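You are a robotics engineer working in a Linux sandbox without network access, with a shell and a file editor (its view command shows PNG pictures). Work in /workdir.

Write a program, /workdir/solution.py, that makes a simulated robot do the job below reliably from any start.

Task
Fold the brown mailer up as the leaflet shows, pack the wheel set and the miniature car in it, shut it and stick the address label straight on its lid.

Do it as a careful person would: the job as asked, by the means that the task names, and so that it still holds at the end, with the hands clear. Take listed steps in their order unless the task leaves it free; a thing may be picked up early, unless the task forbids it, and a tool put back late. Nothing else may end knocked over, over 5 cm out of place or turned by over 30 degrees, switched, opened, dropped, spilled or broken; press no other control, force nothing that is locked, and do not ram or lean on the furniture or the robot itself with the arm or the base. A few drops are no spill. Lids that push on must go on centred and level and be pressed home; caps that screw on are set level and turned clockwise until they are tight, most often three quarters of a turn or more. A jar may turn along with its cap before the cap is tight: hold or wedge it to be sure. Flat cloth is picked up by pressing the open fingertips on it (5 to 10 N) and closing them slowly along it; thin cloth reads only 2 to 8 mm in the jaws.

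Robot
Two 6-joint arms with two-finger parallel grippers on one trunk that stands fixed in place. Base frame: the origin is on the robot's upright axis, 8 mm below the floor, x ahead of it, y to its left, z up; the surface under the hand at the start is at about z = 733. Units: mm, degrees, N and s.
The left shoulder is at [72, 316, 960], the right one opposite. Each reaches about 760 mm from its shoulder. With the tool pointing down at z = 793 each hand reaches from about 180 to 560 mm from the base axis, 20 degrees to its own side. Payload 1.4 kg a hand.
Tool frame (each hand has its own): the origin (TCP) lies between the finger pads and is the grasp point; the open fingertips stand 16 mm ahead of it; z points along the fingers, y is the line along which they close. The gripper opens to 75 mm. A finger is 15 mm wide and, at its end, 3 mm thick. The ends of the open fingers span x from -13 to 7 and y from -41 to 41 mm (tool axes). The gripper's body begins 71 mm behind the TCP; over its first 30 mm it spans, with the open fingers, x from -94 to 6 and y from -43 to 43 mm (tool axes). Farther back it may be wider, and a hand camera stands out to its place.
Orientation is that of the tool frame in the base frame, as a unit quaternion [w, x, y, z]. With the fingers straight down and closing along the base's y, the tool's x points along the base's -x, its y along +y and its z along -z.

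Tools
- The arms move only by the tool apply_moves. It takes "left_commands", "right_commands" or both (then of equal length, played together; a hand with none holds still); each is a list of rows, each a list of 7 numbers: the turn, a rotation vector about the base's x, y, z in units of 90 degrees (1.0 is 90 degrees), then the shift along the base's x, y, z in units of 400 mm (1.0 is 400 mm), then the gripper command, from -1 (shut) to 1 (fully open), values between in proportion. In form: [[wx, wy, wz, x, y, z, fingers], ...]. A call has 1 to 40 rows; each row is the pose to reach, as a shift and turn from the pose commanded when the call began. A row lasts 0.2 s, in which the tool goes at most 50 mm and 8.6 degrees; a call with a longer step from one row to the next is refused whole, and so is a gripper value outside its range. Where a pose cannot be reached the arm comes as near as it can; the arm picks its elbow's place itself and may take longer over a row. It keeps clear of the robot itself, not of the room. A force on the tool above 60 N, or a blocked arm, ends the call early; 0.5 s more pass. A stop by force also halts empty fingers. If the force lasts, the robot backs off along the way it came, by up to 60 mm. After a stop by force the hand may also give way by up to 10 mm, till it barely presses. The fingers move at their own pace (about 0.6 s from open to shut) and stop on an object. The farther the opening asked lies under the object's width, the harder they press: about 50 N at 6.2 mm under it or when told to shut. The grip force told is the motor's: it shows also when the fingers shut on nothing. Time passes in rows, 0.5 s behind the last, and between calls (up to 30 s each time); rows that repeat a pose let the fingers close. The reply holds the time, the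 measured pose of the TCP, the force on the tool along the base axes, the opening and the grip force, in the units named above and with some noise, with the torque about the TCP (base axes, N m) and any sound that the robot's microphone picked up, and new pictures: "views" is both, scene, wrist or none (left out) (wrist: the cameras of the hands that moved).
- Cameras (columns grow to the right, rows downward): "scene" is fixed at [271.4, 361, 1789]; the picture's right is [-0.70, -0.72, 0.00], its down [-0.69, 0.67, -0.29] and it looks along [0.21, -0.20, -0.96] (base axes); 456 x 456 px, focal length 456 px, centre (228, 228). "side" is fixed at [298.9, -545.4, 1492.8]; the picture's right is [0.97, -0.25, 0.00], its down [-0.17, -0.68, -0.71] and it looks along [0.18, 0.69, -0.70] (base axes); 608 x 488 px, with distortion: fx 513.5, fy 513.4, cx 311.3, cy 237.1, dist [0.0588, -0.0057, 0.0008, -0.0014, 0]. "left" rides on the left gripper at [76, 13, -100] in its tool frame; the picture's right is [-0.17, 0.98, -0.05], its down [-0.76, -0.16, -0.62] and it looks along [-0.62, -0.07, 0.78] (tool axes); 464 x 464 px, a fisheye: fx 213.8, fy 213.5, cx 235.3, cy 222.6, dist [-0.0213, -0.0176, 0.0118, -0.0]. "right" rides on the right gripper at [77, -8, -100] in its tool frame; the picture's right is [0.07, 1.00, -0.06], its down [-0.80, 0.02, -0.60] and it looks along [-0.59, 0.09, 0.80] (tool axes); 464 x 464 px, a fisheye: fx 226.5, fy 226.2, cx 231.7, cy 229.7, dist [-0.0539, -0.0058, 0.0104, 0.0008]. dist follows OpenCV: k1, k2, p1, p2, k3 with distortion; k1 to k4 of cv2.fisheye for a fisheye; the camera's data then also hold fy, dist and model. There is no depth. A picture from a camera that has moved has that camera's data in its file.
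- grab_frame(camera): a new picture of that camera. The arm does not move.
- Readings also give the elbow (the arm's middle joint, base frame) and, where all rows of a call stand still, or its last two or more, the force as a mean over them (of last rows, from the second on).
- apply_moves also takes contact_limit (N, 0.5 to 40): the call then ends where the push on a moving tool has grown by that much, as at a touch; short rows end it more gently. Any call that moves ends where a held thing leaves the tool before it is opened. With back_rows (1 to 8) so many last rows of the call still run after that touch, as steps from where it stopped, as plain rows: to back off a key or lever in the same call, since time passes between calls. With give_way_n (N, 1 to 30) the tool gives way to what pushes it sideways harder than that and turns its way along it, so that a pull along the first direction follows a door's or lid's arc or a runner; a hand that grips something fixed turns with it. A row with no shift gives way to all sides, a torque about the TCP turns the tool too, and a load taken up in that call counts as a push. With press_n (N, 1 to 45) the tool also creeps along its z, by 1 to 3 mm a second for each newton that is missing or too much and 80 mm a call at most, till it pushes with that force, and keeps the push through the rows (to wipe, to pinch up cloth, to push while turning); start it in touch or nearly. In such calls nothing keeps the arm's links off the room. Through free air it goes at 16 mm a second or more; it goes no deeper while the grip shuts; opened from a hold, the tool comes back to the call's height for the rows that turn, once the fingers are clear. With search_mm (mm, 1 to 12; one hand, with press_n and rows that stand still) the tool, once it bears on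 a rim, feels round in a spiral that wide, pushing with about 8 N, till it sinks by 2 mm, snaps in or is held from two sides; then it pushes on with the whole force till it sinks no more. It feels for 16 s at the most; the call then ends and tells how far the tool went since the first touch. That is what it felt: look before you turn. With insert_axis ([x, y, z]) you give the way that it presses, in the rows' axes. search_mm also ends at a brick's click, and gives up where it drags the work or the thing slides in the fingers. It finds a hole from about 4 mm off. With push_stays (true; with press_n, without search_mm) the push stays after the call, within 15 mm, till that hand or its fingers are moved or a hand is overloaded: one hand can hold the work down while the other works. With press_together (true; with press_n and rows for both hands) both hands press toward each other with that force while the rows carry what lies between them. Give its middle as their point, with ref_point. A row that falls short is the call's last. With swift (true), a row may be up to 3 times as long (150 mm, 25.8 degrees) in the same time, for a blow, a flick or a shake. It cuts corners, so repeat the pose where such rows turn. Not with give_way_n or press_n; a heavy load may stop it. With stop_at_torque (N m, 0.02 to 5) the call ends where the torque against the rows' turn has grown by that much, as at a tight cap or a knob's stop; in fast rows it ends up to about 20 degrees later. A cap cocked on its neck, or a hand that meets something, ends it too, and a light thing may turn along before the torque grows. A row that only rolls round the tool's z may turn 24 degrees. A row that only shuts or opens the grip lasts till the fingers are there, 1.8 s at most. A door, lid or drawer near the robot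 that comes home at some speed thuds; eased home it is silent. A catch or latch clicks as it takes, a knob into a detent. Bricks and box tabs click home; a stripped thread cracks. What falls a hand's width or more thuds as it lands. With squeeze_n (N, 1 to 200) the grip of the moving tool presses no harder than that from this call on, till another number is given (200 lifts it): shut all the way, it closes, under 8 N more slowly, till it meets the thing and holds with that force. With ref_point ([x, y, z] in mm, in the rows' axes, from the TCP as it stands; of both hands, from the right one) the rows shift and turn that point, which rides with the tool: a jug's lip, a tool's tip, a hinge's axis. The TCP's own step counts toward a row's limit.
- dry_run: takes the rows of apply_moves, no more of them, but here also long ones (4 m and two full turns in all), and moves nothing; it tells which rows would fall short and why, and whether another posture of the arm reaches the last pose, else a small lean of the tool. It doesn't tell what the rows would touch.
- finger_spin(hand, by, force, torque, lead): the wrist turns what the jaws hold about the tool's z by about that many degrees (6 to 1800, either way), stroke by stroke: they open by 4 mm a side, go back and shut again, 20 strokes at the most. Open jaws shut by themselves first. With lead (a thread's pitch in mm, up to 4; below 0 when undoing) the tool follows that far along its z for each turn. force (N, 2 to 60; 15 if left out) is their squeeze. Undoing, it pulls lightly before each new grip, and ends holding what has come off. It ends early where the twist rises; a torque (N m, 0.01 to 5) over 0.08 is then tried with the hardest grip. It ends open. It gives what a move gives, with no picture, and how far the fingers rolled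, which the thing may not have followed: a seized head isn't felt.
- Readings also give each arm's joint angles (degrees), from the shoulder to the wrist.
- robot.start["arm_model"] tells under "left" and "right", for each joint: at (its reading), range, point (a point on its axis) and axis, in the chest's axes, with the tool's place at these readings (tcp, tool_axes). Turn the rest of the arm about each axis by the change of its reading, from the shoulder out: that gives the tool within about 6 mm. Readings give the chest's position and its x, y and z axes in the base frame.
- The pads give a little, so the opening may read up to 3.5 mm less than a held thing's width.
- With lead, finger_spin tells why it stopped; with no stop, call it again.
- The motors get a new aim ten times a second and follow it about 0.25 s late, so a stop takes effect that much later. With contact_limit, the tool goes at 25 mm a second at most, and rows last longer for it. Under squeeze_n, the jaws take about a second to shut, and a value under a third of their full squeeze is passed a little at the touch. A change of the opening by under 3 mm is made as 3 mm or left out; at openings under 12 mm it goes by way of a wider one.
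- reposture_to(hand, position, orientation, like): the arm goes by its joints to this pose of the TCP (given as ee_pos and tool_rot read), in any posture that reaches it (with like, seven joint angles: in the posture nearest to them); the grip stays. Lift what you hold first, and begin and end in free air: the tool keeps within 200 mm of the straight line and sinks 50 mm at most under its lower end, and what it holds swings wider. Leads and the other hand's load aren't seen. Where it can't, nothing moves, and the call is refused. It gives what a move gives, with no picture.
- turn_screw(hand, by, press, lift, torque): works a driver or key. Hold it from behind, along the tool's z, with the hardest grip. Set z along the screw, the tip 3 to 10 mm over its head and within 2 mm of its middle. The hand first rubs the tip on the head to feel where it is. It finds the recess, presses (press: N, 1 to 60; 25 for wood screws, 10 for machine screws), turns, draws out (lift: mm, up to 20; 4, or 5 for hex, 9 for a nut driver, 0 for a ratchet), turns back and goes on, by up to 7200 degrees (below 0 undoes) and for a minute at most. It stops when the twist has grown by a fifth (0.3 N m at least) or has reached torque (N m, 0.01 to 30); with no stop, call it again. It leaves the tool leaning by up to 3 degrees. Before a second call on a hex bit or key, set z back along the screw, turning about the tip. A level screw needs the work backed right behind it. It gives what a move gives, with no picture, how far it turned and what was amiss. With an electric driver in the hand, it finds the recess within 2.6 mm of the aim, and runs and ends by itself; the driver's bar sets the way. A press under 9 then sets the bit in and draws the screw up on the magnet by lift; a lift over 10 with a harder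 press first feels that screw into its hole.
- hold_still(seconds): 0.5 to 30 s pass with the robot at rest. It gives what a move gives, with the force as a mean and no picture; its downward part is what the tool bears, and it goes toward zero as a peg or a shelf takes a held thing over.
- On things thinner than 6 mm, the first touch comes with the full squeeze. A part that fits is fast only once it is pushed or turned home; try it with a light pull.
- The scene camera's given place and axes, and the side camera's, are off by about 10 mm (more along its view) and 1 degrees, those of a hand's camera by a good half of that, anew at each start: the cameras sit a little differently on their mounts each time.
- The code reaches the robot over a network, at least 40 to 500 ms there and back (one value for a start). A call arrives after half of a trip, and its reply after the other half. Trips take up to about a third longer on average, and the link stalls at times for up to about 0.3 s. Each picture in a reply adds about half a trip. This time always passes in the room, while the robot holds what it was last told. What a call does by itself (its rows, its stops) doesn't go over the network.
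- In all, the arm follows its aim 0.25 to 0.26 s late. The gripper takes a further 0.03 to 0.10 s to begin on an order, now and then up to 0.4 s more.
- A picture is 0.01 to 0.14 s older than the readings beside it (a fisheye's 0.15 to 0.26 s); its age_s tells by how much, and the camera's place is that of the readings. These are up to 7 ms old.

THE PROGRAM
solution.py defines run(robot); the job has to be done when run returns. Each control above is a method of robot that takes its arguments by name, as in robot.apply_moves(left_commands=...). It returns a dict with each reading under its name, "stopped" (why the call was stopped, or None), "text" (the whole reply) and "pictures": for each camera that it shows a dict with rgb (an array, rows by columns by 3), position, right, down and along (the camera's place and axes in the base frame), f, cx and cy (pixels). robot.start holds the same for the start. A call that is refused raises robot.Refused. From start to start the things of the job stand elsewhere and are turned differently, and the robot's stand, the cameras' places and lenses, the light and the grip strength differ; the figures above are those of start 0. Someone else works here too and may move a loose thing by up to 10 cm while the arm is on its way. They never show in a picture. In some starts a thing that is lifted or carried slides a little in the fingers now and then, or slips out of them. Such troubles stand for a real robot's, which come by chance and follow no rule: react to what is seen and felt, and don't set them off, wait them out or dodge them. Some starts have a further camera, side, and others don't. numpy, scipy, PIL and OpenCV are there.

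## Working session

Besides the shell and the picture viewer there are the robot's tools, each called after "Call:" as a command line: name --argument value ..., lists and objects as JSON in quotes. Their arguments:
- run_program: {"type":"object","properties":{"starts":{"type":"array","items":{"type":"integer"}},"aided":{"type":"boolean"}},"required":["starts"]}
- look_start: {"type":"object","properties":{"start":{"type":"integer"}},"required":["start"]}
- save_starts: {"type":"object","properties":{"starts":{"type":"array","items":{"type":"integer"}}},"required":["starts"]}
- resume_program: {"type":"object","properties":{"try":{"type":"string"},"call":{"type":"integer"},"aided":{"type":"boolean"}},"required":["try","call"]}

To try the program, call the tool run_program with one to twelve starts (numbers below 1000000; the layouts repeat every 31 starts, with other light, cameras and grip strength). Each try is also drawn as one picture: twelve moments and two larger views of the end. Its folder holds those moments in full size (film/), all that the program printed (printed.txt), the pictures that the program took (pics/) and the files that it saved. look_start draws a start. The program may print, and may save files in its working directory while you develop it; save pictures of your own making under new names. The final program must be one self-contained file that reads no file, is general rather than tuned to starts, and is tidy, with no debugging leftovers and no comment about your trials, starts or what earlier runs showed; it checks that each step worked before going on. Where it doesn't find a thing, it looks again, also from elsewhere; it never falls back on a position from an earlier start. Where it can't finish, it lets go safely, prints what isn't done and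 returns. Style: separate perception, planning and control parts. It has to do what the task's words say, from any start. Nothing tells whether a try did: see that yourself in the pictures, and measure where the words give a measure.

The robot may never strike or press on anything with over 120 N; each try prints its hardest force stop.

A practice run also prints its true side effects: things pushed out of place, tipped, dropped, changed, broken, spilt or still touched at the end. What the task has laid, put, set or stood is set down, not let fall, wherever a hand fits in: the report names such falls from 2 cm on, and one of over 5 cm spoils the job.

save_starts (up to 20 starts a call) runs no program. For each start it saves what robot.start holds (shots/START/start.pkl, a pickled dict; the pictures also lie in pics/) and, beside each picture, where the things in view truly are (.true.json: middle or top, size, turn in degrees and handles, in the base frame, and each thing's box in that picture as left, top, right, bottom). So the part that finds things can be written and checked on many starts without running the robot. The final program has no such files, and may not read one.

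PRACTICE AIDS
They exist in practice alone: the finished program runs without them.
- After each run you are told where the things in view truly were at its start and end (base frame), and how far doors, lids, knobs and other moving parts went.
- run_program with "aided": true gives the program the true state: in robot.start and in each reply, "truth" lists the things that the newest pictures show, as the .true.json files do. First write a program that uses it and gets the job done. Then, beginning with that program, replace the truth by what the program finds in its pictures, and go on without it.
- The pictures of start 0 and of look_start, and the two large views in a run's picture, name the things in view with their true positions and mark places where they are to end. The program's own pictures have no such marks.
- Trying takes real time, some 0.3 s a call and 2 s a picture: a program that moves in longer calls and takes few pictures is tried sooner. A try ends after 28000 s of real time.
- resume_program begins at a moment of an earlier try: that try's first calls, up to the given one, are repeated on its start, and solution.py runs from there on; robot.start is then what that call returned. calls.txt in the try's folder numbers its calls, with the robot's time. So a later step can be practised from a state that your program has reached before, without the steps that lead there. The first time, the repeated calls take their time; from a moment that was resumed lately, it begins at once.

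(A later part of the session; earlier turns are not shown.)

```bash
cd /workdir && cat src/60_control.py src/30_mailer.py; ls tools; cat tools/ed.py
```

```text
# =====================================================================================================
# Control
# =====================================================================================================

ROW_TIME, MAX_ROWS, ROW_LIMITS = 0.2, 40, (49.0, 8.2)


class Hand:
    """One arm: what it was told and what it reads. Poses are those of the point between the fingertips."""

    def __init__(self, name, reply):
        self.name = name
        self.errors = ArmErrors(name)
        self.heading, self.torque = np.zeros(6), np.zeros(6)
        self.read(reply)
        self.halt(Step(self.reading, min(self.width, OPEN)))
        self.in_doubt = False

    def read(self, reply):
        w, x, y, z = reply[self.name + '_tool_rot']
        self.reading = Pose(reply[self.name + '_ee_pos'], Rotation.from_quat([x, y, z, w]).as_matrix())
        self.q = arm_joints(self.name, self.reading.p, self.reading.R)
        self.width, self.squeeze = reply[self.name + '_grip_width'], reply[self.name + '_grasp_force']
        self.force = np.array(reply[self.name + '_contact_force'])

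    def halt(self, command):
        """A path has ended early, at this command; the next one begins where the fingers are."""
        self.command, self.step, self.torque, self.in_doubt = command.pose, command, np.zeros(6), True
        self.recalibrate(self.errors)

    def recalibrate(self, errors):
        self.errors = errors
        self.step = Step(self.tip, self.step.grip)
        self.aimed_q = self.errors.true_joints(self.aim)

    @property
    def aim(self):
        return self.step.pose

    @property
    def loaded_q(self):
        return self.q - JOINT_GIVE * self.torque

    @property
    def tip(self):
        return self.errors.true_tcp(self.loaded_q, self.heading) @ Pose(TCP_TO_TIP)

    def halfway(self, start, goal):
        """The middle of a wide turn, on the side on which the wrist can make it."""
        step = start.toward(goal, 0.5)
        q = sum(self.errors.true_joints(self.errors.within_reach(end.pose)) for end in (start, goal)) / 2
        return Step(Pose(step.pose.p, arm_chain(self.name, q)[0].R), step.grip)

    def command_for(self, step, brief=False):
        """The TCP pose to ask for: each joint is led by its friction and by the torque that the push needs.

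        The push is eased where the motors would be overtaxed or the pose that is asked for would lie in the robot's body.
        """
        q = self.errors.true_joints(self.errors.within_reach(step.pose))
        self.heading, self.aimed_q = np.clip(self.heading + (q - self.aimed_q) / 0.4, -1, 1), q
        torque = push_torques(self.name, q, step.pose @ (0, 0, -step.behind), step.push)
        q = q - self.errors.joint_errors(gravity_torques(self.name, q), self.heading) + JOINT_FRICTION * self.heading
        for share in np.linspace(1, 0, 21) / max(np.max(np.abs(torque) / (BRIEF_STRENGTH if brief else LASTING_STRENGTH)), 1):
            self.step, self.torque = step, share * torque
            self.command = arm_chain(self.name, q + self.torque * (JOINT_GIVE + 1 / JOINT_STIFFNESS))[0]
            bearable = brief or np.linalg.norm(self.command.p - step.pose @ -TCP_TO_TIP) < LASTING_LEAD
            if not torque.any() or (bearable and reserves(self.name, self.command.p, self.command.R)[-1] > 0.6):
                break
        return Step(self.command, step.grip)


class Arms:
    """Plays fingertip paths on one or both arms."""

    def __init__(self, robot):
        self.robot, self.sounds = robot, ''
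        self.hands = {name: Hand(name, robot.start) for name in HANDS}

    def __getitem__(self, name):
        return self.hands[name]

    def move(self, paths, speed=BRISK, rest=0, snap=False, brief=False, **options):
        """paths: for each hand a list of steps or poses; the lists are played in step."""
        for name in paths if snap else ():
            last = self[name].step
            self[name].step = Step(last.pose, paths[name][0].grip, last.push, last.behind)
        origin = {name: Step(hand.command, hand.step.grip) for name, hand in self.hands.items()}
        try:
            goals = [{name: self[name].command_for(steps[name], brief) for name in paths} for steps in self.sample(paths, speed, rest)]
            return self.follow(origin, goals, **options)
        except (self.robot.Refused, Mishap) as error:
            for name, hand in self.hands.items():
                hand.halt(origin[name])
            raise Mishap(str(error))

    def follow(self, origin, goals, views=None, carrying=False, **options):
        """Plays commands call by call and keeps `origin` at the last one that the robot took.

        The path goes on after a row that falls a little short, and after card has slipped through the fingers.
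        """
        setbacks = 0
        while goals:
            goals = self.within_limits(origin, goals)
            pictures = {'views': views} if views and len(goals) <= MAX_ROWS else {}
            reply = self.robot.apply_moves(**self.rows(origin, goals[:MAX_ROWS]), **options, **pictures)
            self.take(reply)
            stopped, short = reply['stopped'], re.search(r'(\w+) hand out of reach.*short by ([\d.]+)', reply['text'])
            early = re.search(r'row (\d+)', stopped or short[0]) if stopped or short else None
            done = min(int(early[1]) if early else MAX_ROWS, len(goals))
            before = ([dict(origin)] + goals)[done - 1]
            origin.update(goals[done - 1])
            goals = [{**origin, **goal} for goal in goals[done - 1:]] if stopped else goals[done:]
            setbacks += bool(early)
            if stopped:
                origin.update({name: Step(self[name].reading, step.grip) for name, step in origin.items()})
                if carrying or 'left the tool' not in stopped or setbacks > 12:
                    raise Mishap(stopped)
            elif short:
                name, missing = short[1], float(short[2])
                origin[name] = origin[name].toward(before[name], missing / max(origin[name].pose.gap(before[name].pose)[0], missing, 1))
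                self[name].in_doubt = True
                if missing > 20 or setbacks > 12:
                    raise Mishap(short[0])
        return reply

    def can_reach(self, name, pose):
        """Whether a hand gets there past the robot's body and the other arm."""
        hand = copy(self[name])
        origin = {name: Step(hand.command, hand.step.grip)}
        with suppress(self.robot.Refused, Mishap):
            return 'short by' not in self.robot.dry_run(**self.rows(origin, [{name: hand.command_for(Step(pose, 0))}]))['text']
        return False

    @staticmethod
    def within_limits(origin, goals):
        rows = [origin]
        for goal in goals:
            last = rows[-1]
            count = 1 + int(max(max(np.divide(last[name].pose.gap(goal[name].pose), ROW_LIMITS)) for name in goal))
            rows += [{name: last[name].toward(goal[name], k / count) for name in goal} for k in range(1, count + 1)]
        return rows[1:]

    def sample(self, paths, speed, rest):
        now = {name: self[name].step for name in paths}
        rows = []
        for index in range(max(map(len, paths.values()))):
            goal = dict(now)
            for name, path in paths.items():
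                if index < len(path):
                    step = path[index] if isinstance(path[index], Step) else Step(path[index])
                    goal[name] = Step(step.pose, now[name].grip if step.grip is None else step.grip, step.push, step.behind)
            if max(now[name].pose.gap(goal[name].pose)[1] for name in paths) > 100:
                halfway = {name: self[name].halfway(now[name], goal[name]) for name in paths}
                rows += self.stretch(now, halfway, speed)
                now = halfway
            rows += self.stretch(now, goal, speed)
            now = goal
        return rows + rows[-1:] * rest

    @staticmethod
    def stretch(start, goal, speed):
        limits = (speed * ROW_TIME, min(7.0, speed * ROW_TIME * 0.6), 5.0)
        sizes = [(*start[name].pose.gap(goal[name].pose), np.linalg.norm(goal[name].push - start[name].push)) for name in goal]
        count = max(1, int(np.ceil(np.divide(sizes, limits).max() - 1e-6)))
        return [{name: start[name].toward(goal[name], k / count) for name in goal} for k in range(1, count + 1)]

    @staticmethod
    def rows(origin, commands):
        def row(start, step):
            return np.r_[turn_vector(step.pose.R @ start.R.T) / 90, (step.pose.p - start.p) / 400,
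                         np.clip(2 * step.grip / OPEN - 1, -1, 1)].tolist()

        return {name + '_commands': [row(origin[name].pose, steps[name]) for steps in commands] for name in commands[0]}

    def take(self, reply):
        self.sounds += ''.join(re.findall('heard.*', reply['text']))
        for hand in self.hands.values():
            hand.read(reply)
            hand.in_doubt |= bool(reply['stopped'])

    def settle(self, name):
        """After a stop the commanded pose is known only roughly; in free air it can be set anew."""
        hand = self[name]
        if hand.in_doubt:
            x, y, z, w = Rotation.from_matrix(hand.command.R).as_quat()
            with suppress(self.robot.Refused):
                reply = self.robot.reposture_to(hand=name, position=hand.command.p.tolist(), orientation=[w, x, y, z])
                hand.in_doubt = False
                self.take(reply)


# =====================================================================================================
# Models: the mailer
#
# Its frame lies on the table under the middle of its floor: u along its length, v toward the lid, w up.
# =====================================================================================================

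CARD = 3.0
HALF_LENGTH, HALF_DEPTH, HEIGHT = 88.3, 53.5, 64.7
EAR_HINGE, WING_HINGE, TOP_HINGE, INNER_HINGE, INNER_EDGE = 85.0, 77.0, 151.4, 158.1, 220.0
LID_HINGE, FLAP_HINGE, FLAP_EDGE = 116.7, 220.3, 276.0
END = {LEFT: -1, RIGHT: 1}


class Panel:
    """A flat piece of the blank, hinged to its parent along a crease across `outward`, that far from the middle."""

    def __init__(self, parent, outward, crease, outline):
        self.parent, self.axis, self.pivot = parent, np.cross(outward, Z), crease * outward + CARD / 2 * Z
        corners = np.c_[np.array(outline, float), np.full(len(outline), CARD / 2)]
        if np.cross(corners, np.roll(corners, -1, axis=0))[:, 2].sum() < 0:
            corners = corners[::-1]
        self.rim, self.marks, self.tangents = trace(corners)
        self.sides = ConvexHull(corners[:, :2]).equations

    def fold(self, angle):
        rotation = turn(angle * self.axis)
        return Pose(self.pivot - rotation @ self.pivot, rotation)

    def hides(self, points, eye):
        """Which points, given in the frame of the flat panel, it hides from an eye."""
        depth, height = points[:, 2] - CARD / 2, eye[2] - CARD / 2
        crossing = points + (eye - points) * (depth / (depth - height + 1e-9))[:, None]
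        return (depth * np.sign(height) < -1) & np.all(crossing[:, :2] @ self.sides[:, :2].T + self.sides[:, 2] < 2, axis=1)


def trace(corners, spacing=5.0):
    """A closed outline in short pieces; and points along its longer sides, with their directions."""
    rim, marks, tangents = [], [], []
    for start, end in zip(corners, np.roll(corners, -1, axis=0)):
        length, along = np.linalg.norm(end - start), unit(end - start)
        rim += list(np.linspace(start, end, 1 + int(length / 15), endpoint=False))
        for distance in np.linspace(3, length - 3, int(length / spacing)) if length >= 10 else ():
            marks.append(start + distance * along)
            tangents.append(along)
    return np.array(rim), np.array(marks), np.array(tangents)


def cut_panels():
    def whole(half):
        return half + [(-u, v) for u, v in half[::-1]]

    flap_corner = [(50.5 + 22 * cos(a), 254 + 22 * sin(a)) for a in range(0, 91, 18)]
    panels = {
        'floor': Panel(None, X, 0, whole([(HALF_LENGTH, -HALF_DEPTH), (HALF_LENGTH, HALF_DEPTH)])),
        'front': Panel('floor', -Y, HALF_DEPTH,
                       whole([(4, -107.5), (10, -116.6), (EAR_HINGE, -116.6), (EAR_HINGE, -HALF_DEPTH)])),
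        'back': Panel('floor', Y, HALF_DEPTH, whole([(EAR_HINGE, HALF_DEPTH), (EAR_HINGE, LID_HINGE)])),
        'lid': Panel('back', Y, LID_HINGE, whole([(WING_HINGE, LID_HINGE), (WING_HINGE, FLAP_HINGE)])),
        'flap': Panel('lid', Y, FLAP_HINGE, whole([(72.5, FLAP_HINGE)] + flap_corner))}
    ear = [(EAR_HINGE, 56.5), (135, 60), (135, 99), (110, 113), (EAR_HINGE, 114)]
    wing = [(WING_HINGE, 119.5), (90, 122), (100, 127), (110, 135), (120, 146), (131, 161), (131, 192), (WING_HINGE, 212)]
    inner = [(INNER_HINGE, 50), (INNER_EDGE, 48), (INNER_EDGE, 39), (223.5, 37), (223.5, 19), (INNER_EDGE, 17)]
    for side, end in END.items():
        for name, parent, crease, outline in (
                ('front ear', 'front', EAR_HINGE, [(u, -v) for u, v in ear]),
                ('back ear', 'back', EAR_HINGE, ear),
                ('wing', 'lid', WING_HINGE, wing),
                ('outer', 'floor', HALF_LENGTH, [(HALF_LENGTH, HALF_DEPTH), (TOP_HINGE, HALF_DEPTH)]),
                ('top', side + ' outer', TOP_HINGE, [(TOP_HINGE, 50), (INNER_HINGE, 50)]),
                ('inner', side + ' top', INNER_HINGE, inner)):
            if name in ('outer', 'top', 'inner'):
                outline = outline + [(u, -v) for u, v in outline[::-1]]
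            panels[side + ' ' + name] = Panel(parent, end * X, crease, [(end * u, v) for u, v in outline])
    return panels


PANELS = cut_panels()


def held_by_tabs(side):
    return ['back', 'front'] + [side + ' ' + name for name in ('front ear', 'back ear', 'outer', 'top', 'inner')]


class Mailer:
    """Where the mailer stands and how far each panel is folded."""

    def __init__(self, pose, angles=None):
        self.pose, self.angles = pose, dict(angles or {})

    def folded(self, angles):
        return Mailer(self.pose, {**self.angles, **angles})

    @property
    def locked(self):
        """The panels that a locked end wall holds square."""
        return {name for side in END if self.angles.get(side + ' outer', 0) > 80 for name in held_by_tabs(side)}

    @property
    def lid_lean(self):
        """How far the lid leans forward from upright."""
        return self.angles['back'] + self.angles['lid'] - 90

    @cached_property
    def panel_poses(self):
        poses = {None: self.pose}
        for name, panel in PANELS.items():
            angle = self.angles.get(name, 0)
            poses[name] = poses[panel.parent] @ panel.fold(angle) if angle else poses[panel.parent]
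        return [(panel, poses[name]) for name, panel in PANELS.items()]

    def rims(self):
        return [pose @ panel.rim for panel, pose in self.panel_poses]

    def edges(self):
        """Points along the panels' edges, the edges' directions, and the step from there to a face of the card."""
        parts = [(pose @ panel.marks, panel.tangents @ pose.R.T, np.tile(CARD / 2 * pose.R[:, 2], (len(panel.marks), 1)))
                 for panel, pose in self.panel_poses]
        return [np.vstack(column) for column in zip(*parts)]

    def hides(self, points, eye):
        return np.any([panel.hides(pose.inverse() @ points, pose.inverse() @ eye) for panel, pose in self.panel_poses], axis=0)
ana.py
avg.py
bodyfit.py
cal1.py
cal2.py
cal3.py
cal4.py
common.py
ed.py
flex.py
gmap.py
gr.py
lag.py
layouts.py
lint.py
lock.py
mock.py
mont.py
plan.py
pp.py
res.py
side.py
sitemap.py
tc.py
tfit.py
tgoods.py
tl.py
ttable.py
tv.py
vfit.py
why.py
def sub(f,a,b,n=1):
    import glob; f=(glob.glob('/workdir/src/'+f+'*') or [f])[0]
    s=open(f).read(); assert a in s,(f,a); open(f,'w').write(s.replace(a,b) if n==0 else s.replace(a,b,n))
def between(f,a,b,new):
    import glob; f=(glob.glob('/workdir/src/'+f+'*') or [f])[0]
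    s=open(f).read(); i=s.index(a); j=s.index(b,i+1) if b else len(s); open(f,'w').write(s[:i]+new+s[j:])
```

```bash
cd /workdir && cat src/52_folds.py
```

```text
# =====================================================================================================
# Planning: the folds, as moves in the mailer's frame
#
# The long walls are folded with the lid toward the left arm, all the rest with the lid away from the robot.
# A crease keeps about two thirds of a bend that is held for some seconds, so each panel is taken far past its place.
# =====================================================================================================

CROSSWISE, FACING = 0.0, -90.0
NEAR_END, NEAR_SIDE = (-1, 0), (0, -1)
DWELL = 25
OVER_LID = pointing(Z, X, (-10, 0)).R


def spring(stiffness, angle, radius):
    """Force with which a panel pushes back, that far from its crease."""
    return stiffness * np.radians(np.clip(angle, 0, 0.42 * max(angle, 0) + 7)) / radius


def beside_long_wall(hand):
    return Move(hand, [Step(pointing((-30, 250 * SIDE[hand], 170), NEAR_END, (-10, 20 * SIDE[hand])), 0)], FAST)


def beside_end(hand, distance=230):
    return Move(hand, [Step(pointing((distance * END[hand], -40, 150), NEAR_SIDE, (15 * END[hand], -15)), 0)], FAST)


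def hold_down(hand, spot, camera, lean, force, grip=0, height=40, level=0.0):
    tip = pointing((*spot, level), camera, lean)
    tip.p[2] += CARD / 2 + np.abs(tip.R[2, :2]) @ (7, grip / 2 + 2.4)
    return [Move(hand, [Step(tip.shifted(height * Z), grip)], FAST), Move(hand, [tip.shifted(8 * Z)], BRISK),
            Move(hand, [tip, Step(tip, grip, -force * Z)], rest=1)]


def prise(hand, panel):
    """One finger holds the card down just inside a crease; the other takes the panel by its edge and rolls it up."""
    end = END[hand]
    crease, outward, width, camera, lean = {
        'flap': (FLAP_HINGE * Y, Y, FLAP_EDGE - FLAP_HINGE, NEAR_END, (-10, 0)),
        'front': (vec(-45, -HALF_DEPTH, 0), -Y, 63.1, NEAR_END, (-24, 0)),
        'inner': (end * TOP_HINGE * X, end * X, INNER_EDGE - TOP_HINGE, NEAR_SIDE, (0, -22))}[panel]
    span, wide = min(width + 6.4, OPEN), min(width + 14, OPEN)

    def at(roll, grip, down=0.0, inward=0.0, out=0.0, up=0.0):
        rolled = turn(np.cross(outward, Z) * (roll - 2.3))
        axes = rolled @ pointing(Z, camera, lean).R
        tip = crease + (out - 6.4) * outward + (CARD / 2 + up + 7 * abs(axes[2, 0])) * Z + rolled @ outward * span / 2
        return Step(Pose(tip, axes), grip, -inward * outward - down * Z)

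    return [Move(hand, [at(-4, span, out=7, up=90)], FAST), Move(hand, [at(-4, span, out=7, up=20)], BRISK),
            Move(hand, [at(-4, span, out=7, up=5), at(-4, span, 2, out=7, up=5)], rest=1),
            Move(hand, [at(-4, span, 1.5, 3 if panel == 'inner' else 1.5, up=5)], CREEP, rest=1),
            Move(hand, [at(0, span, 3, 2), at(2, span, 30, 3)], rest=1),
            Move(hand, [at(roll, 0, 30) for roll in np.linspace(3, 44, 6)], snap=True, squeeze_n=9),
            Move(hand, [at(roll, 0, 30) for roll in (34, 24, 15)]),
            Move(hand, [at(15, wide, 10), at(15, wide, 5, out=3)], rest=2, snap=True, squeeze_n=FULL_SQUEEZE),
            Move(hand, [at(15, wide, out=3, up=5), at(15, wide, out=10, up=15), at(5, wide, out=10, up=90)], BRISK)]


def on_long_wall(outward, u, angle, radius, lean, push=1.0):
    """Shut fingers against the outside of the back or front wall."""
    along, inward = vec(0, outward * cos(angle), sin(angle)), vec(0, -outward * sin(angle), cos(angle))
    tip = vec(u, outward * HALF_DEPTH, 0) + radius * along - inward * (0, 4, 3)
    return Step(pointing(tip, NEAR_END, (0, outward * lean)), 0, push * spring(170, angle, radius) * inward)


def overfold(hand, u, sweep, effort):
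    outward, first_lean, lean = SIDE[hand], sweep[0][2], sweep[-1][2]
    pressed = Step(on_long_wall(outward, u, 151, 47, lean - 5).pose, 0, effort * vec(0, -7 * outward, -16))
    back = [on_long_wall(outward, u, angle, 47, np.interp(angle, [60, 145], [first_lean, lean]), 0) for angle in (145, 130, 110, 90, 60)]
    return [Move(hand, [on_long_wall(outward, u, *place) for place in sweep]), Move(hand, [pressed], rest=DWELL), Move(hand, back)]


def take_flap():
    def under(angle, grip, lean, radius=42):
        finger = vec(-30, FLAP_HINGE + radius * cos(angle), radius * sin(angle))
        return Step(pointing(finger + vec(0, -cos(lean), sin(lean)) * max(grip - CARD, 0) / 2, NEAR_END, (0, lean)), grip)

    outside = under(5, 36, 45, 70)
    return [Move(LEFT, [Step(outside.pose.shifted(40 * Z), 36)], FAST),
            Move(LEFT, [outside, under(7, 36, 45), under(25, 28, 48), under(38, 22, 52)]), Move(LEFT, [under(38, 0, 52)], rest=2)]


def swing_lid():
    """Raises the back wall by the flap, with lid and wall drawn taut, so that only the wall's own crease bends."""
    def at(angle, taut=1.0):
        along, lean = vec(0, cos(angle), sin(angle)), np.interp(angle, [0, 40, 130], [52, 50, 10]) if taut else 10
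        tip = vec(-30, HALF_DEPTH, 0) + 166 * along + 42 * vec(0, sin(lean), cos(lean))
        return Step(pointing(tip, NEAR_END, (0, lean)), 0, taut * (6 * along + spring(170, angle, 120) * np.cross(X, along)))

    last = at(80, 0).pose
    return [Move(LEFT, [at(angle) for angle in range(0, 141, 10)], BRISK, rest=DWELL),
            Move(LEFT, [at(angle, 0) for angle in range(130, 79, -10)], BRISK), Move(LEFT, [Step(last, 50)], rest=2),
            Move(LEFT, [last.shifted(60 * Z), last.shifted((0, 130, 50))], BRISK)]


def set_back_wall(effort):
    sweep = ((60, 47, 55, 0), (75, 45, 52, 0), (90, 45, 42, 0.4), (110, 45, 35, 0.8), (130, 45, 30), (140, 45, 25))
    return [Move(LEFT, [on_long_wall(1, -20, 40, 130, 45, 0), on_long_wall(1, -20, 45, 75, 55, 0)], FAST),
            *overfold(LEFT, -20, sweep, effort), beside_long_wall(LEFT)]


def set_front_wall(effort):
    """The wall is raised at its near end, where the leaning hand has room, and bent over beyond the hand that holds the floor."""
    outside = [pointing((-35, -HALF_DEPTH - out, w), NEAR_END, (0, -45)) for out, w in ((78, 40), (73, 4), (58, 4))]
    up = [on_long_wall(-1, -35, *place) for place in ((20, 54, 55), (35, 50, 60), (50, 47, 55), (70, 45, 45), (90, 45, 40), (70, 47, 40, 0),
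                                                      (45, 47, 40, 0))]
    sweep = ((45, 47, 40, 0), (70, 46, 40, 0.6), (90, 45, 40), (110, 45, 40), (125, 45, 40), (140, 45, 40))
    return [Move(RIGHT, [Step(outside[0], 0)], FAST), Move(RIGHT, outside[1:] + up), *overfold(RIGHT, 45, sweep, effort),
            beside_long_wall(RIGHT)]


def grip_front_wall(hand, u=45, w=36, lean=25, force=10):
    """The hand comes in from the front, leaning out of the way of a flap that overhangs the box."""
    end = END[hand]

    def at(aside, v, up, forward):
        return pointing((end * (u + aside), v, w + up), (end, 0), (end * lean, forward))

    tip = at(0, -HALF_DEPTH, 0, 2)
    return [Move(hand, [Step(at(60, -100, 70, -20), 40), at(5, -62, 48, -22)], FAST), Move(hand, [at(0, -50, 2, -18), tip], BRISK),
            Move(hand, [Step(tip, 0)], rest=3, squeeze_n=FULL_SQUEEZE), Move(hand, [Step(tip, 0, -force * Z)])]


def grip_end_wall(hand):
    tip = pointing((85 * END[hand], -5, 35), NEAR_SIDE, (0, -25))
    return [Move(hand, [Step(tip.shifted((0, -15, 55)), 36)], FAST), Move(hand, [tip], BRISK),
            Move(hand, [Step(tip, 0)], rest=3, squeeze_n=25), Move(hand, [Step(tip, 0, -12 * Z)])]


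def fold_ear(hand, wall):
    end, outward = END[hand], {'front': -1, 'back': 1}[wall]
    leans = {'front': ((15, 15, 15, 15), (-30, -17, -10, 5)), 'back': ((30, 25, 20, 10), (5, -12, -20, -30))}[wall]

    def at(angle, radius=38, push=1.0, up=0.0):
        behind = vec(end * sin(angle), outward * cos(angle), 0)
        tip = vec(end * (EAR_HINGE + radius * cos(angle)), outward * (55 - radius * sin(angle)), 16 + up)
        lean = [np.interp(angle, [0, 60, 90, 150], values) for values in leans] * vec(end, 1)
        return Step(pointing(tip + behind * (CARD / 2 + np.abs(behind) @ (7, 2.4, 0)), (-end, -0.27), lean), 0,
                    -push * spring(57, angle, radius) * behind)

    return [Move(hand, [at(0, 100, up=70), at(-50, 70, up=60)], FAST), Move(hand, [at(-50, 50)], BRISK),
            Move(hand, [at(angle) for angle in range(-45, 91, 15)]), Move(hand, [at(angle) for angle in range(105, 166, 15)], rest=DWELL),
            Move(hand, [at(angle, push=0) for angle in range(150, 89, -15)]), Move(hand, [at(90, push=0, up=65)], BRISK)]


def draw_walls_in(hand):
    """Folding the ears has eased the long walls outward; the fingers draw them back by the tops of the ears."""
    def at(angle, force=0.0, up=0.0):
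        v, w = HALF_DEPTH + 64.5 * cos(angle + 35.5), 64.5 * sin(angle + 35.5) + 5 + up
        return Step(pointing((64 * END[hand], 0, w), (-END[hand], 0), (44 * END[hand], 0)), min(OPEN, 2 * v - 2), -force * Z)

    return [Move(hand, [Step(pointing((130 * END[hand], -20, 110), (-END[hand], 0), (35 * END[hand], 0)), 60), at(79, up=25)], FAST),
            Move(hand, [at(79), at(79, 8)], rest=2), Move(hand, [at(84, 8), at(88, 8)], CREEP, rest=3),
            Move(hand, [at(92, 8), at(96, 8)], CREEP, rest=3), Move(hand, [at(96), at(96, up=45)])]


def on_end_wall(hand, out, w, lean, span=0.0, push=(0, 0), tilt=1.0):
    """One finger so far outside an end of the floor and so high, the other one a span farther out."""
    end = END[hand]
    leaning = turn(end * lean * Y)
    axes = leaning @ pointing(Z, NEAR_SIDE, (0, -20 - 27 * tilt)).R
    tip = vec(end * (HALF_LENGTH + out), 38 * tilt - 8, w) + leaning @ (end * span / 2, 0, 0)
    return Step(Pose(tip, axes), span, (end * push[0], 0, push[1]))


def astride_end_wall(hand, span=0.0, force=0.0, lean=0.0, up=0.0):
    """The fingers on both sides of the doubled wall, lightly against it or a span apart, and the palm on its top."""
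    width = max(span, 9.7)
    step = on_end_wall(hand, 2 - width * cos(lean), 20 + up + width * sin(lean), lean, width)
    return Step(step.pose, max(span, 8.2), -force * Z, behind=74)


def roll_end_wall(hand, lying):
    """Raises the outer wall, from flat or from half up, and leads the inner wall down over the ears."""
    def between(inner, outer, push=(0, 0)):
        across = vec(*outer) - inner
        return on_end_wall(hand, *inner, -bearing(across), min(OPEN, np.hypot(*across)), push)

    under = [on_end_wall(hand, *place, tilt=0) for place in ((145, 45, 30), (140, 4, 30), (124, 4, 30), (114, 12, 37), (106, 24, 46))]
    up = [on_end_wall(hand, out, w, lean, 0, (-w / 150, out / 150), tilt)
          for out, w, lean, tilt in ((96, 44, 53, 0.1), (78, 68, 60, 0.3), (50, 90, 62, 0.7), (12, 103, 60, 1))]
    over = []
    for angle in range(15, 106, 15):
        out, w, radius = (np.interp(angle, [0, 90, 135], values) for values in ((4, 2, -2), (68, 66, 68), (40, 36, 39)))
        outer = np.interp(angle, [15, 45, 135], [25, 8, 4]), np.interp(angle, [15, 90, 135], [50, 30, 15])
        over.append(between((out - radius * sin(angle), w + radius * cos(angle)), outer, (-2 * cos(angle), -2 * sin(angle))))
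    over += [between((-34, 48), (3, 20), (1, -2)), between((-28, 38), (3, 18), (2, -3))]
    over += [astride_end_wall(hand, span, 3, lean) for span, lean in ((34, 30), (30, 20), (28, 10), (28, 0))]
    path = under + up + over if lying else [between((50, 90), (80, 22)), between((0, 98), (30, 30))] + over[2:]
    return [Move(hand, path[:1], FAST), Move(hand, path[1:], rest=2)]


def square_end_wall(hand):
    """The palm bends the top strip square; a slanting strip wedges on the ears."""
    apart = astride_end_wall(hand, 28, 3)
    return [Move(hand, [apart], rest=2, squeeze_n=FULL_SQUEEZE), Move(hand, [astride_end_wall(hand, 28, 26)], rest=DWELL),
            Move(hand, [apart], rest=1)]


def squeeze_end_wall(hand):
    return [Move(hand, [astride_end_wall(hand, force=3)], rest=5, snap=True, squeeze_n=10)]


def ease_end_wall(hand, up):
    """The tabs jam on the floor unless the fingers draw the inner wall up a little as they squeeze it."""
    return [Move(hand, [astride_end_wall(hand, up=up)], rest=3, squeeze_n=min(50, 8 + 4 * up))]


def loosen_on_end_wall(hand):
    return [Move(hand, [astride_end_wall(hand, span, 3)], rest=3, snap=True, squeeze_n=FULL_SQUEEZE) for span in (12.5, 0)]


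def press_end_wall(hand, force):
    """The palm presses the wall down, so that its tabs enter the floor; the fingers only guide it, and at last let it slide."""
    light, hard, free = astride_end_wall(hand, 0, 10), astride_end_wall(hand, 0, force), astride_end_wall(hand, 12.5, force)
    path = [light] * 3 + [light.toward(hard, 0.7)] * 4 + [hard] * 8 + [free] * 6 + [astride_end_wall(hand, 12.5, 10)]
    return [Move(hand, path, rest=2, brief=True)]


def leave_end_wall(hand):
    free = [pointing((u * END[hand], v, w), NEAR_SIDE, (0, -25)) for u, v, w in ((80, -10, 40), (85, -25, 95))]
    return [Move(hand, [astride_end_wall(hand, 40)], rest=2), Move(hand, free, BRISK)]


def flap_hinge(lid):
    return vec(0, HALF_DEPTH, HEIGHT) + (FLAP_HINGE - LID_HINGE) * vec(0, -sin(lid), cos(lid))


def on_flap(turned, lid, grip=0.0, out=0.0):
    """The left hand, from the end of the box, on the flap that is turned forward from upright."""
    return Step(Pose(flap_hinge(lid), turn(turned * X)) @ pointing((-35 - out, 0, 32 + 0.7 * out), X, (-55, 0)), grip)


def crease_flap(lid, flap):
    """Leaves the lid upright. The flap is bent no more than needed, since its spring holds the lid shut."""
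    bend = np.linspace((lid + flap, lid), (86, -38), 9)
    return [Move(LEFT, [on_flap(lid + flap, lid, 50, out=100)], FAST), Move(LEFT, [on_flap(lid + flap, lid, 50)], BRISK),
            Move(LEFT, [on_flap(lid + flap, lid)], rest=3), Move(LEFT, [on_flap(*angles) for angles in bend], BRISK, rest=DWELL),
            Move(LEFT, [on_flap(80, lid) for lid in (-20, -5, 8)], BRISK), Move(LEFT, [on_flap(78, -2), on_flap(78, -2, 50)], rest=2),
            Move(LEFT, [on_flap(78, -2, 50, out=110)], BRISK), Move(LEFT, [on_flap(5, 0, OPEN, out=130)], FAST)]


def raise_lid(start, flap):
    """Shut fingers lead the half open lid back by the edge of its flap."""
    def at(lid, ahead=0.0, up=0.0):
        edge = flap_hinge(lid) + (FLAP_EDGE - FLAP_HINGE) * vec(0, -sin(lid + flap), cos(lid + flap))
        return Step(pointing(edge + (-15, 3 - ahead, up - 24), X, (-10, -15)), 0)

    return [Move(LEFT, [at(start, 30, 70)], FAST), Move(LEFT, [at(start, 30)], BRISK),
            Move(LEFT, [at(lid) for lid in np.linspace(start, -30, 8)], rest=DWELL), Move(LEFT, [at(5, 30), at(5, 30, 50)])]


def crease_wing(hand):
    """One finger sweeps the wing round to the lid while the other backs the lid."""
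    end = END[hand]

    def at(angle, push=1.0, out=0.0, radius=41):
        u, v = WING_HINGE + radius * cos(angle) + 4 * sin(angle) + out, HALF_DEPTH - radius * sin(angle) + 4 * cos(angle)
        span = OPEN if angle < 90 else min(OPEN, np.interp(angle, [90, 110], [75, 56]) - v)
        force = push * spring(110, angle, radius)
        return Step(pointing((end * u, v + span / 2, 123 + 0.6 * out), (-end, 0), (55 * end, 0)), span,
                    (-end * force * sin(angle), -force * max(cos(angle), 0), 0))

    return [Move(hand, [at(-20, out=60)], FAST), Move(hand, [at(-20)], BRISK), Move(hand, [at(angle) for angle in range(0, 91, 15)]),
            Move(hand, [at(angle) for angle in (*range(100, 161, 10), 165)], rest=DWELL),
            Move(hand, [at(angle, 0) for angle in range(150, 89, -15)]), Move(hand, [at(90, 0, out=90)], BRISK)]


def on_lid(lid):
    """A point on the outside of the lid, and its normal."""
    normal = vec(0, cos(lid), sin(lid))
    return flap_hinge(lid) + 45 * vec(0, sin(lid), -cos(lid)) + CARD / 2 * normal - 15 * X, normal


def tuck_flap_in(start, flap_at_rest):
    """Astride the flap's crease the left hand bends the flap down; then it lowers the lid till the flap is behind the front wall."""
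    def astride(lid, flap, radius, slack=0.0, down=3.0, up=0.0):
        (behind, normal), along = on_lid(lid), vec(0, -sin(lid + flap), cos(lid + flap))
        on_the_flap = flap_hinge(lid) + radius * along - CARD / 2 * np.cross(X, along) - 15 * X
        leaning = turn(max(-12, bearing((behind - on_the_flap)[1:])) * X)
        span = min(OPEN, (behind - on_the_flap) @ normal / (leaning[:, 1] @ normal) + slack)
        return Step(Pose(on_the_flap + leaning[:, 1] * span / 2 + up * Z, leaning @ OVER_LID), span,
                    down * np.cross(normal, X) - (not slack) * np.interp(lid, [20, 64], [2.4, 3.4]) * normal)

    above, touching = (astride(start, np.clip(flap_at_rest, 50, 75), 42, 20, 0, up) for up in (30, 0))
    return [Move(LEFT, [Step(pointing((-170, -20, 230), X, (-30, 0)), OPEN), above], FAST),
            Move(LEFT, [touching, astride(start + 3, 85, 42, 18, 1.5), astride(8, 105, 42, 12, 2.5), astride(12, 120, 42, 6)]),
            Move(LEFT, [astride(*place) for place in ((20, 120, 42), (35, 120, 42), (50, 120, 40), (64, 118, 36), (74, 110, 30, 0, 2))])]


def press_lid():
    def at(lid, lean, force, span=OPEN):
        (point, normal), leaning = on_lid(lid), turn(lean * X)
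        return Step(Pose(point - leaning[:, 1] * span / 2, leaning @ OVER_LID), span, -force * normal)

    return [Move(LEFT, [at(78, 14, 4, 54), at(80, 3, 4.5)], rest=2),
            Move(LEFT, [at(85, 5, 5), at(90, 10, 6)], CREEP, rest=3), Move(LEFT, [at(90, 10, 20)], rest=DWELL),
            Move(LEFT, [at(90, 10, 0), at(80, 10, 0)], CREEP), Move(LEFT, [at(80, 10, 0).pose.shifted(80 * Z)], BRISK)]


HOLD_FOR_LID = hold_down(RIGHT, (10, -20), NEAR_END, (0, -52), 35)
HOLD_FOR_BACK_WALL = hold_down(RIGHT, (-10, -46), NEAR_END, (0, -54), 25, height=12)
HOLD_FOR_FRONT_WALL = [Move(LEFT, [pointing((-50, v, w), NEAR_END, (-10, 0)) for v, w in ((130, 270), (-15, 265), (-15, 100))], FAST),
                       *hold_down(LEFT, (-50, 14), NEAR_END, (-12, -2), 45, height=50)]
HOLD_FOR_EARS = hold_down(RIGHT, (150, -15), NEAR_SIDE, (0, -22), 28, grip=40, height=80)
HOLD_FOR_ROLLING = hold_down(RIGHT, (45, -15), NEAR_SIDE, (20, -24), 20, height=80)
HOLD_BY_RIGHT_RIM = hold_down(RIGHT, (82.5, -25), NEAR_SIDE, (45, -5), 18, level=HEIGHT - CARD)
HOLD_BY_LEFT_WALL = grip_end_wall(LEFT)
HOLD_BY_FRONT_WALL = {hand: grip_front_wall(hand) for hand in HANDS}
GRIP_FOR_TURNING = grip_front_wall(LEFT, u=30, w=32, lean=14, force=1)
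```

```bash
cd /workdir && cat src/50_paths.py src/46_site.py; cat tools/ana.py tools/plan.py tools/tfit.py
```

```text
# =====================================================================================================
# Planning: poses and paths of the fingertips
# =====================================================================================================

FAST, BRISK, SLOW, CREEP = 200.0, 100.0, 45.0, 20.0
FULL_SQUEEZE = 200


class Step:
    """A waypoint: pose of the fingertips, opening (None keeps it), and a force to exert so far behind the tips."""

    def __init__(self, pose, grip=None, push=(0, 0, 0), behind=0.0):
        self.pose, self.grip, self.push, self.behind = pose, grip, np.array(push, float), behind

    def toward(self, other, share):
        return Step(self.pose.toward(other.pose, share), self.grip + share * (other.grip - self.grip),
                    self.push + share * (other.push - self.push), max(self.behind, other.behind))

    def within(self, frame):
        return Step(frame @ self.pose, self.grip, frame.R @ self.push, self.behind)


class Move:
    """Steps or poses for one hand in one go, then `rest` rows at rest; with `snap` the new opening is asked for at once."""

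    def __init__(self, hand, steps, speed=SLOW, rest=0, snap=False, **options):
        self.hand, self.steps = hand, [step if isinstance(step, Step) else Step(step) for step in steps]
        self.options = dict(options, speed=speed, rest=rest, snap=snap)


def pointing(tip, camera, lean=(0, 0)):
    """Fingers down at a point, the camera on the given side, the hand leaning by so many degrees along x and y."""
    side = unit((camera[0], camera[1], 0))
    return Pose(tip, turn(np.cross(Z, (lean[0], lean[1], 0))) @ np.array([side, np.cross(side, Z), -Z]).T)


def viewing(arm, target, distance, camera, lean):
    """A pose from which the camera sees the target past the fingers; it lies nearer or farther where it has to."""
    homeward = unit((arm_foot(arm.hand) - target)[:2])
    poses = []
    for extra in sorted(range(-44, 50, 4), key=abs):
        pose = pointing(target, unit(camera[:2]) + max(extra, 0) / 80 * homeward, vec(*lean[:2]) + extra * homeward)
        back = distance + 1.5 * max(extra, 0)
        poses.append(Pose(pose @ (0.25 * back - 47, 0, -back), pose.R))
    return max(poses, key=lambda pose: min(arm.reserves(pose).min(), JOINT_RESERVE + 1))


def resting(hand, table_height):
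    return pointing((230, 500 * SIDE[hand], table_height + 250), (-1, -0.5 * SIDE[hand]))


FIRST_VIEWS = ((0, 25, 0), (75, 15, 15), (60, -10, 35), (0, 10, 40), (-80, 5, 25), (-70, 35, 0), (-10, 10, -12))
WORKING_VIEWS = ((0, 0, 0), (80, 20, 15), (75, -15, 15), (70, 0, 48), (0, 0, 45), (10, 32, 40), (-90, 0, 25), (-80, 45, 0),
                 (0, 45, 0), (0, 20, -15))


def calibration_views(arm, blank, views, distance):
    """Views of the blank; each is given as the camera's turn inward and the lean toward the robot and outward."""
    side, target = SIDE[arm.hand], blank.pose @ (0, 55, 0)
    axes = turn((bearing(target - arm_foot(arm.hand)) + 38 * side) * Z)
    return [viewing(arm, target, distance, axes @ (-cos(roll), -side * sin(roll), 0), axes @ (-back, side * out, 0))
            for roll, back, out in views]


# =====================================================================================================
# Perception: the table, the label feeder and the goods
# =====================================================================================================

def top_view(pictures, palettes, grid):
    """Tint and light against the table's at the points of a level grid, as most pictures show them; nan where none does."""
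    layers = []
    for picture in pictures:
        palette, pixels = palettes[picture.hand], picture.project(grid)
        layer = sample(np.dstack([picture.tint - palette.table, picture.light - palette.table_light(picture)]), pixels)
        layers.append(np.ma.masked_array(layer, np.repeat(sample(picture.clear, pixels)[..., None] < 0.99, 3, axis=2)))
    return np.ma.median(np.ma.stack(layers), axis=0).filled(np.nan)


def edge_strengths(view):
    """For each row of a top view, how clearly the colour changes across it all along."""
    change = np.linalg.norm(view[4:] + view[3:-1] - view[1:-3] - view[:-4], axis=2) / 2
    strengths = np.nansum(ramp(change, 0.03, 0.18), axis=1) / np.maximum(np.isfinite(change).sum(axis=1), 0.7 * view.shape[1])
    return np.pad(strengths, 2)


def first_edge(strengths, step):
    """Distance to the first clear edge, or to the end if none shows."""
    strengths = np.r_[strengths, 0.25]
    first = np.argmax(strengths >= 0.7 * strengths.max())
    return step * (first + np.argmax(cv2.blur(strengths[:, None], (1, 3))[first:first + 3]))


def find_table(pictures, palettes, blank, feeder):
    """The near edge, the left edge and the foot of the leaflet are the first long lines round the blank."""
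    step, middle, found = 4.0, 170, []
    grid = level_grid(level_pose(*blank.pose.p, 0), middle * step, middle * step, step)
    view = top_view(pictures, palettes, grid)
    view[(cKDTree(np.vstack(blank.rims())).query(grid, distance_upper_bound=20)[0] < 20) | (grid[..., 0] < BODY[0][1][0] + 28)] = np.nan
    for yaw in np.arange(-30, 30.1, 1.0):
        turned = cv2.warpAffine(view, cv2.getRotationMatrix2D((middle, middle), -yaw, 1), view.shape[:2], flags=cv2.INTER_NEAREST)
        edges = [edge_strengths(strip) for strip in (turned[middle:middle - 90:-1, middle - 110:middle + 100],
                                                     turned[middle:middle + 130, middle - 45:middle + 45],
                                                     turned[middle - 20:middle + 60, middle:].swapaxes(0, 1))]
        found.append((sum(cv2.blur(edge[:, None], (1, 3)).max() for edge in edges), yaw, [first_edge(edge, step) for edge in edges]))
    _, yaw, (near, far, left) = max(found)
    return Table(level_pose(*blank.pose.p, yaw) @ Pose((-near, left, 0)), near + far, feeder)


def rectangle(frame, size, half, step):
    """A template that is one inside a rectangle."""
    local = frame.inverse() @ level_grid(Pose(), half, half, step)
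    return np.prod(ramp(np.abs(local[..., :2]) - np.array(size[:2]) / 2, step / 2, -step / 2), axis=2)


def search_feeder(pictures, palettes, near, radius):
    """The feeder, a dark square with the light label over its front edge, and how well that shape fits (1 at best)."""
    step = 4.0
    grid = level_grid(level_pose(near[0], near[1], near[2] + FEEDER_SIZE[2], 0), radius, radius, step)
    view = top_view(pictures, palettes, grid)
    brown = ramp(view[..., :2].sum(axis=2), 0.1, 0.3) * ramp(view[..., 2], -0.1, -0.3)
    dark = np.nan_to_num((2 * ramp(view[..., 2], -0.3, -0.8) - 1) * (1 - brown))

    def template_at(yaw):
        frame = level_pose(0, 0, 0, yaw)
        label = rectangle(frame @ Pose(LABEL_ON_FEEDER), LABEL_SIZE, 112, step)
        return (1 - label) * (2 * rectangle(frame, FEEDER_SIZE, 112, step) - rectangle(frame, FEEDER_SIZE + 20, 112, step)) - 2 * label

    score, cell, yaw = best_match(dark, template_at, range(-165, -14, 3))
    return Block(level_pose(*grid[cell][:2], near[2], yaw), FEEDER_SIZE), score / np.abs(template_at(yaw)).sum()


def fit_label(picture, pose):
    """The label's pose near a guess and in the same plane, and the share of its outline that shows."""
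    corners = np.array([(x, y, 0) for x, y in ((-1, -1), (1, -1), (1, 1), (-1, 1))]) * (*LABEL_SIZE / 2, 0)
    _, outline, tangents = trace(corners)
    paper = cv2.morphologyEx(cv2.GaussianBlur(picture.rgb[..., 2], (0, 0), 0.7), cv2.MORPH_CLOSE, np.ones((5, 5)))

    def across(trial, gap):
        return picture.at(paper, trial @ (outline + gap * np.cross(tangents, Z) * vec(-1, 1)[:, None, None]))

    changes = [vec(6 * x, 6 * y, 0, 0, 0, 6 * yaw) for x, y, yaw in product((-1, 0, 1), repeat=3)]
    for scale in np.repeat((1, 0.5, 0.25, 0.12, 0.06), 2):
        pose = max((nudged(pose, scale * change) for change in changes), key=lambda trial: np.sum((1, -1) @ across(trial, 1 + 6 * scale)))
    inside, outside = across(pose, 2.5)
    return pose, np.mean(outside < 0.7 * inside)


def find_good(name, picture, palette, table, near, radius):
    """The blue wheel set or the red car, if this picture shows it whole within a radius of a point; else None."""
    step = 1.5
    grid = level_grid(level_pose(near[0], near[1], near[2] + 0.7 * GOODS_HEIGHT, 0), radius, radius, step)
    seen = (picture.at(picture.clear, grid) > 0.99) & (table.margin(grid) > -25) & (table.feeder.distance(grid) > 30)
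    tint = picture.at(picture.tint - palette.table, grid)
    bare = seen & (np.abs(tint).max(axis=2) < 0.14)
    colour = seen * good_colour(name, tint - (np.median(tint[bare], axis=0) if bare.any() else 0), palette)
    mask = cv2.morphologyEx(cv2.medianBlur((colour > 0.5).astype(np.uint8), 3), cv2.MORPH_CLOSE, np.ones((9, 9)))
    inner, found = cv2.erode(seen.astype(np.uint8), np.ones((5, 5)), borderValue=0), []
    for outline in cv2.findContours(cv2.medianBlur(mask, 5), cv2.RETR_EXTERNAL, cv2.CHAIN_APPROX_NONE)[0]:
        columns, rows = outline[:, 0].T
        middle, (length, width), yaw = cv2.minAreaRect(grid[rows, columns, :2].astype(np.float32))
        if length < width:
            length, width, yaw = width, length, yaw + 90
        good = Block(level_pose(*middle, near[2], yaw), (length, width, GOODS_HEIGHT))
        if 50 < length < 110 and 16 < width < 75 and inner[rows, columns].all():
            found.append((np.percentile(colour[good.distance(grid) < 0], 75), good))
    strength, good = max(found, key=lambda entry: entry[0], default=(0, None))
    return good if strength > 0.8 else None


def find_inside(name, picture, palette, mailer):
    """Where along the box a good's colour shows over its floor, or None."""
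    step = 2.0
    grid = level_grid(Pose(GOODS_HEIGHT * Z), HALF_LENGTH - 8, HALF_DEPTH, step)
    colour = good_colour(name, picture.at(picture.tint - palette.table, mailer.pose @ grid), palette)
    shown = grid[colour * picture.at(picture.clear, mailer.pose @ grid) > 0.8]
    return shown[:, 0].mean() if len(shown) * step ** 2 > 300 else None


def good_colour(name, tint, palette):
    """How strongly tints, given against the table's, show a good's colour: one is typical, a half is its outline."""
    red, yellow = np.moveaxis(tint, 2, 0)
    if name == WHEEL_SET:
        return np.minimum(-red / 0.12, -(red + yellow) / 0.46)
    return (red - (palette.card - palette.table)[0]) / 0.5
import glob,sys
for _f in sorted(glob.glob('/workdir/src/[0-9]*.py'))+['/workdir/src/dev.py','/workdir/exp/g.py']: exec(compile(open(_f).read(),_f,'exec'))
sys.path.insert(0,'/workdir/tools')
from mont import mont
def rundir(run): return f'/workdir/runs/{run}' if os.path.isdir(f'/workdir/runs/{run}') else sorted(glob.glob(f'/workdir/runs/{run}*'))[-1]
def calls(run):
    f=open(rundir(run)+'/calls.pkl','rb'); o=[]
    while True:
        try: o.append(pickle.load(f))
        except EOFError: return o
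def job(run,name=None):
    out=[]
    for f in glob.glob(rundir(run)+'/ck_*.pkl'):
        u=_U(open(f,'rb')); u.robot=None; out.append(u.load())
    out.sort(key=lambda x:x[1]); return [o for o in out if name in (None,o[0])][-1][2]
def revive(p):
    p.rgb=p.rgb.astype(np.float32); logs=np.log(cv2.GaussianBlur(p.rgb,(0,0),0.9)+4); p.tint,p.light=logs[...,:2]-logs[...,1:],logs.mean(axis=2)
    p.clear=p.field_of_view(getattr(p,'opening',0)); return p
def pic(J,reply,hand):
    H=J.arms[hand]; H.read(reply); H.torque=np.zeros(6); return Picture(reply['pictures'][hand],H)
exec(open('/workdir/tools/ana.py').read())
Ls=pickle.load(open('/workdir/layouts.pkl','rb'))
for s,t in {16:(307,434,727,-9),0:(178,550,735,12),7:(221,576,720,12),4:(224,448,719,0),26:(205,596,717,14),13:(280,560,731,9),1:(130,600,725,13),15:(230,620,725,10),23:(215,540,725,-1),18:(290,520,725,2),19:(215,450,725,-2)}.items(): Ls[s]['t']=t
old=Pinch.__init__
def ini(s,*a): old(s,*a); s.a=a
Pinch.__init__=ini
def setup(s):
    L=Ls[s]; goods={n:Block(level_pose(*g[0]),g[1]) for n,g in L['goods'].items()}; T=level_pose(*L['t']); T.p[2]=L['b'][2]
    T=T@Pose((0,max(0,*[(T.inverse()@g.pose.p)[1]+70 for g in goods.values()]),0))
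    return level_pose(*L['b']),Table(T,465,Block(level_pose(*L['f']),FEEDER_SIZE)),goods
for s in map(int,sys.argv[1:]):
    b,tb,goods=setup(s); t=time.time(); pin=plan_pinch(ArmErrors(RIGHT),tb.feeder.pose@Pose(LABEL_ON_FEEDER),[level_pose(x, y, b.p[2], yaw) @ LABEL_PLACE for x, y, yaw in ((430, 80, FACING), (460, 140, FACING + 10))]); loads=workloads(pin); S=plan_stations(loads,tb); t1=time.time()
    K=plan_strokes(b,S['long walls'],tb); tips=[(h,c.step(h,p,0).pose) for c,r in K for p in r for h in HANDS]
    print(s,pin.a,*['%.0f'%(loads[n].cost(p,tb)) for n,p in S.items()],'|',[(len(k[1]),int(max(abs(n[1]) for n in k[0].nooks.values()))) for k in K],'room %.0f'%min([tb.clearance(p@FLAT_OUTLINE).min() for k in K for p in k[1]]),
      'res %.0f mar %.0f clr %.0f'%(min(ArmErrors(h).reserves(p).min() for h,p in tips),min(tb.margin(p.p) for h,p in tips),min(tb.clearance(p@np.vstack([gripper_hull(0),CAMERA_HULL])).min() for h,p in tips)),'%.0fs'%(time.time()-t1))
exec(open('/workdir/tools/ana.py').read())
def loadfit(f):
    P,pal,exp,rng,true=_U(open(f,'rb')).load(); exp=exp.folded(dict.fromkeys(exp.locked,89.5)); return [revive(p) for p in P],pal,exp,rng,true
exec(os.environ.get('P',''))
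def one(f):
    P,pal,exp,rng,true=loadfit(f)
    if not true or true.pose.gap(exp.pose)[0]>150 or not eval(os.environ.get('IF','exp.angles')): return None
    F=MailerFit(P,pal,Table(Pose((150,520,727)),900,Block(Pose(),(1,1,1))),exp,rng); d=difference(true.pose,F.mailer.pose)[[0,1,5]]
    return f[5:-4].replace('start','').replace('/fit',''),F.agreement,d
if sys.argv[0].endswith('tfit.py'):
    from multiprocessing import Pool
    R=[r for r in Pool(2).map(one,sorted(f for a in sys.argv[1:] for f in glob.glob(f'runs/{a}*/fit_*.pkl'))) if r]
    print(len(R),'rms',np.sqrt(np.mean([r[2]**2 for r in R],axis=0)))
    for r in R:
        if np.abs(r[2]).max()>3.3 or r[1]<.58: print(r[0],'%.2f'%r[1],r[2])
```

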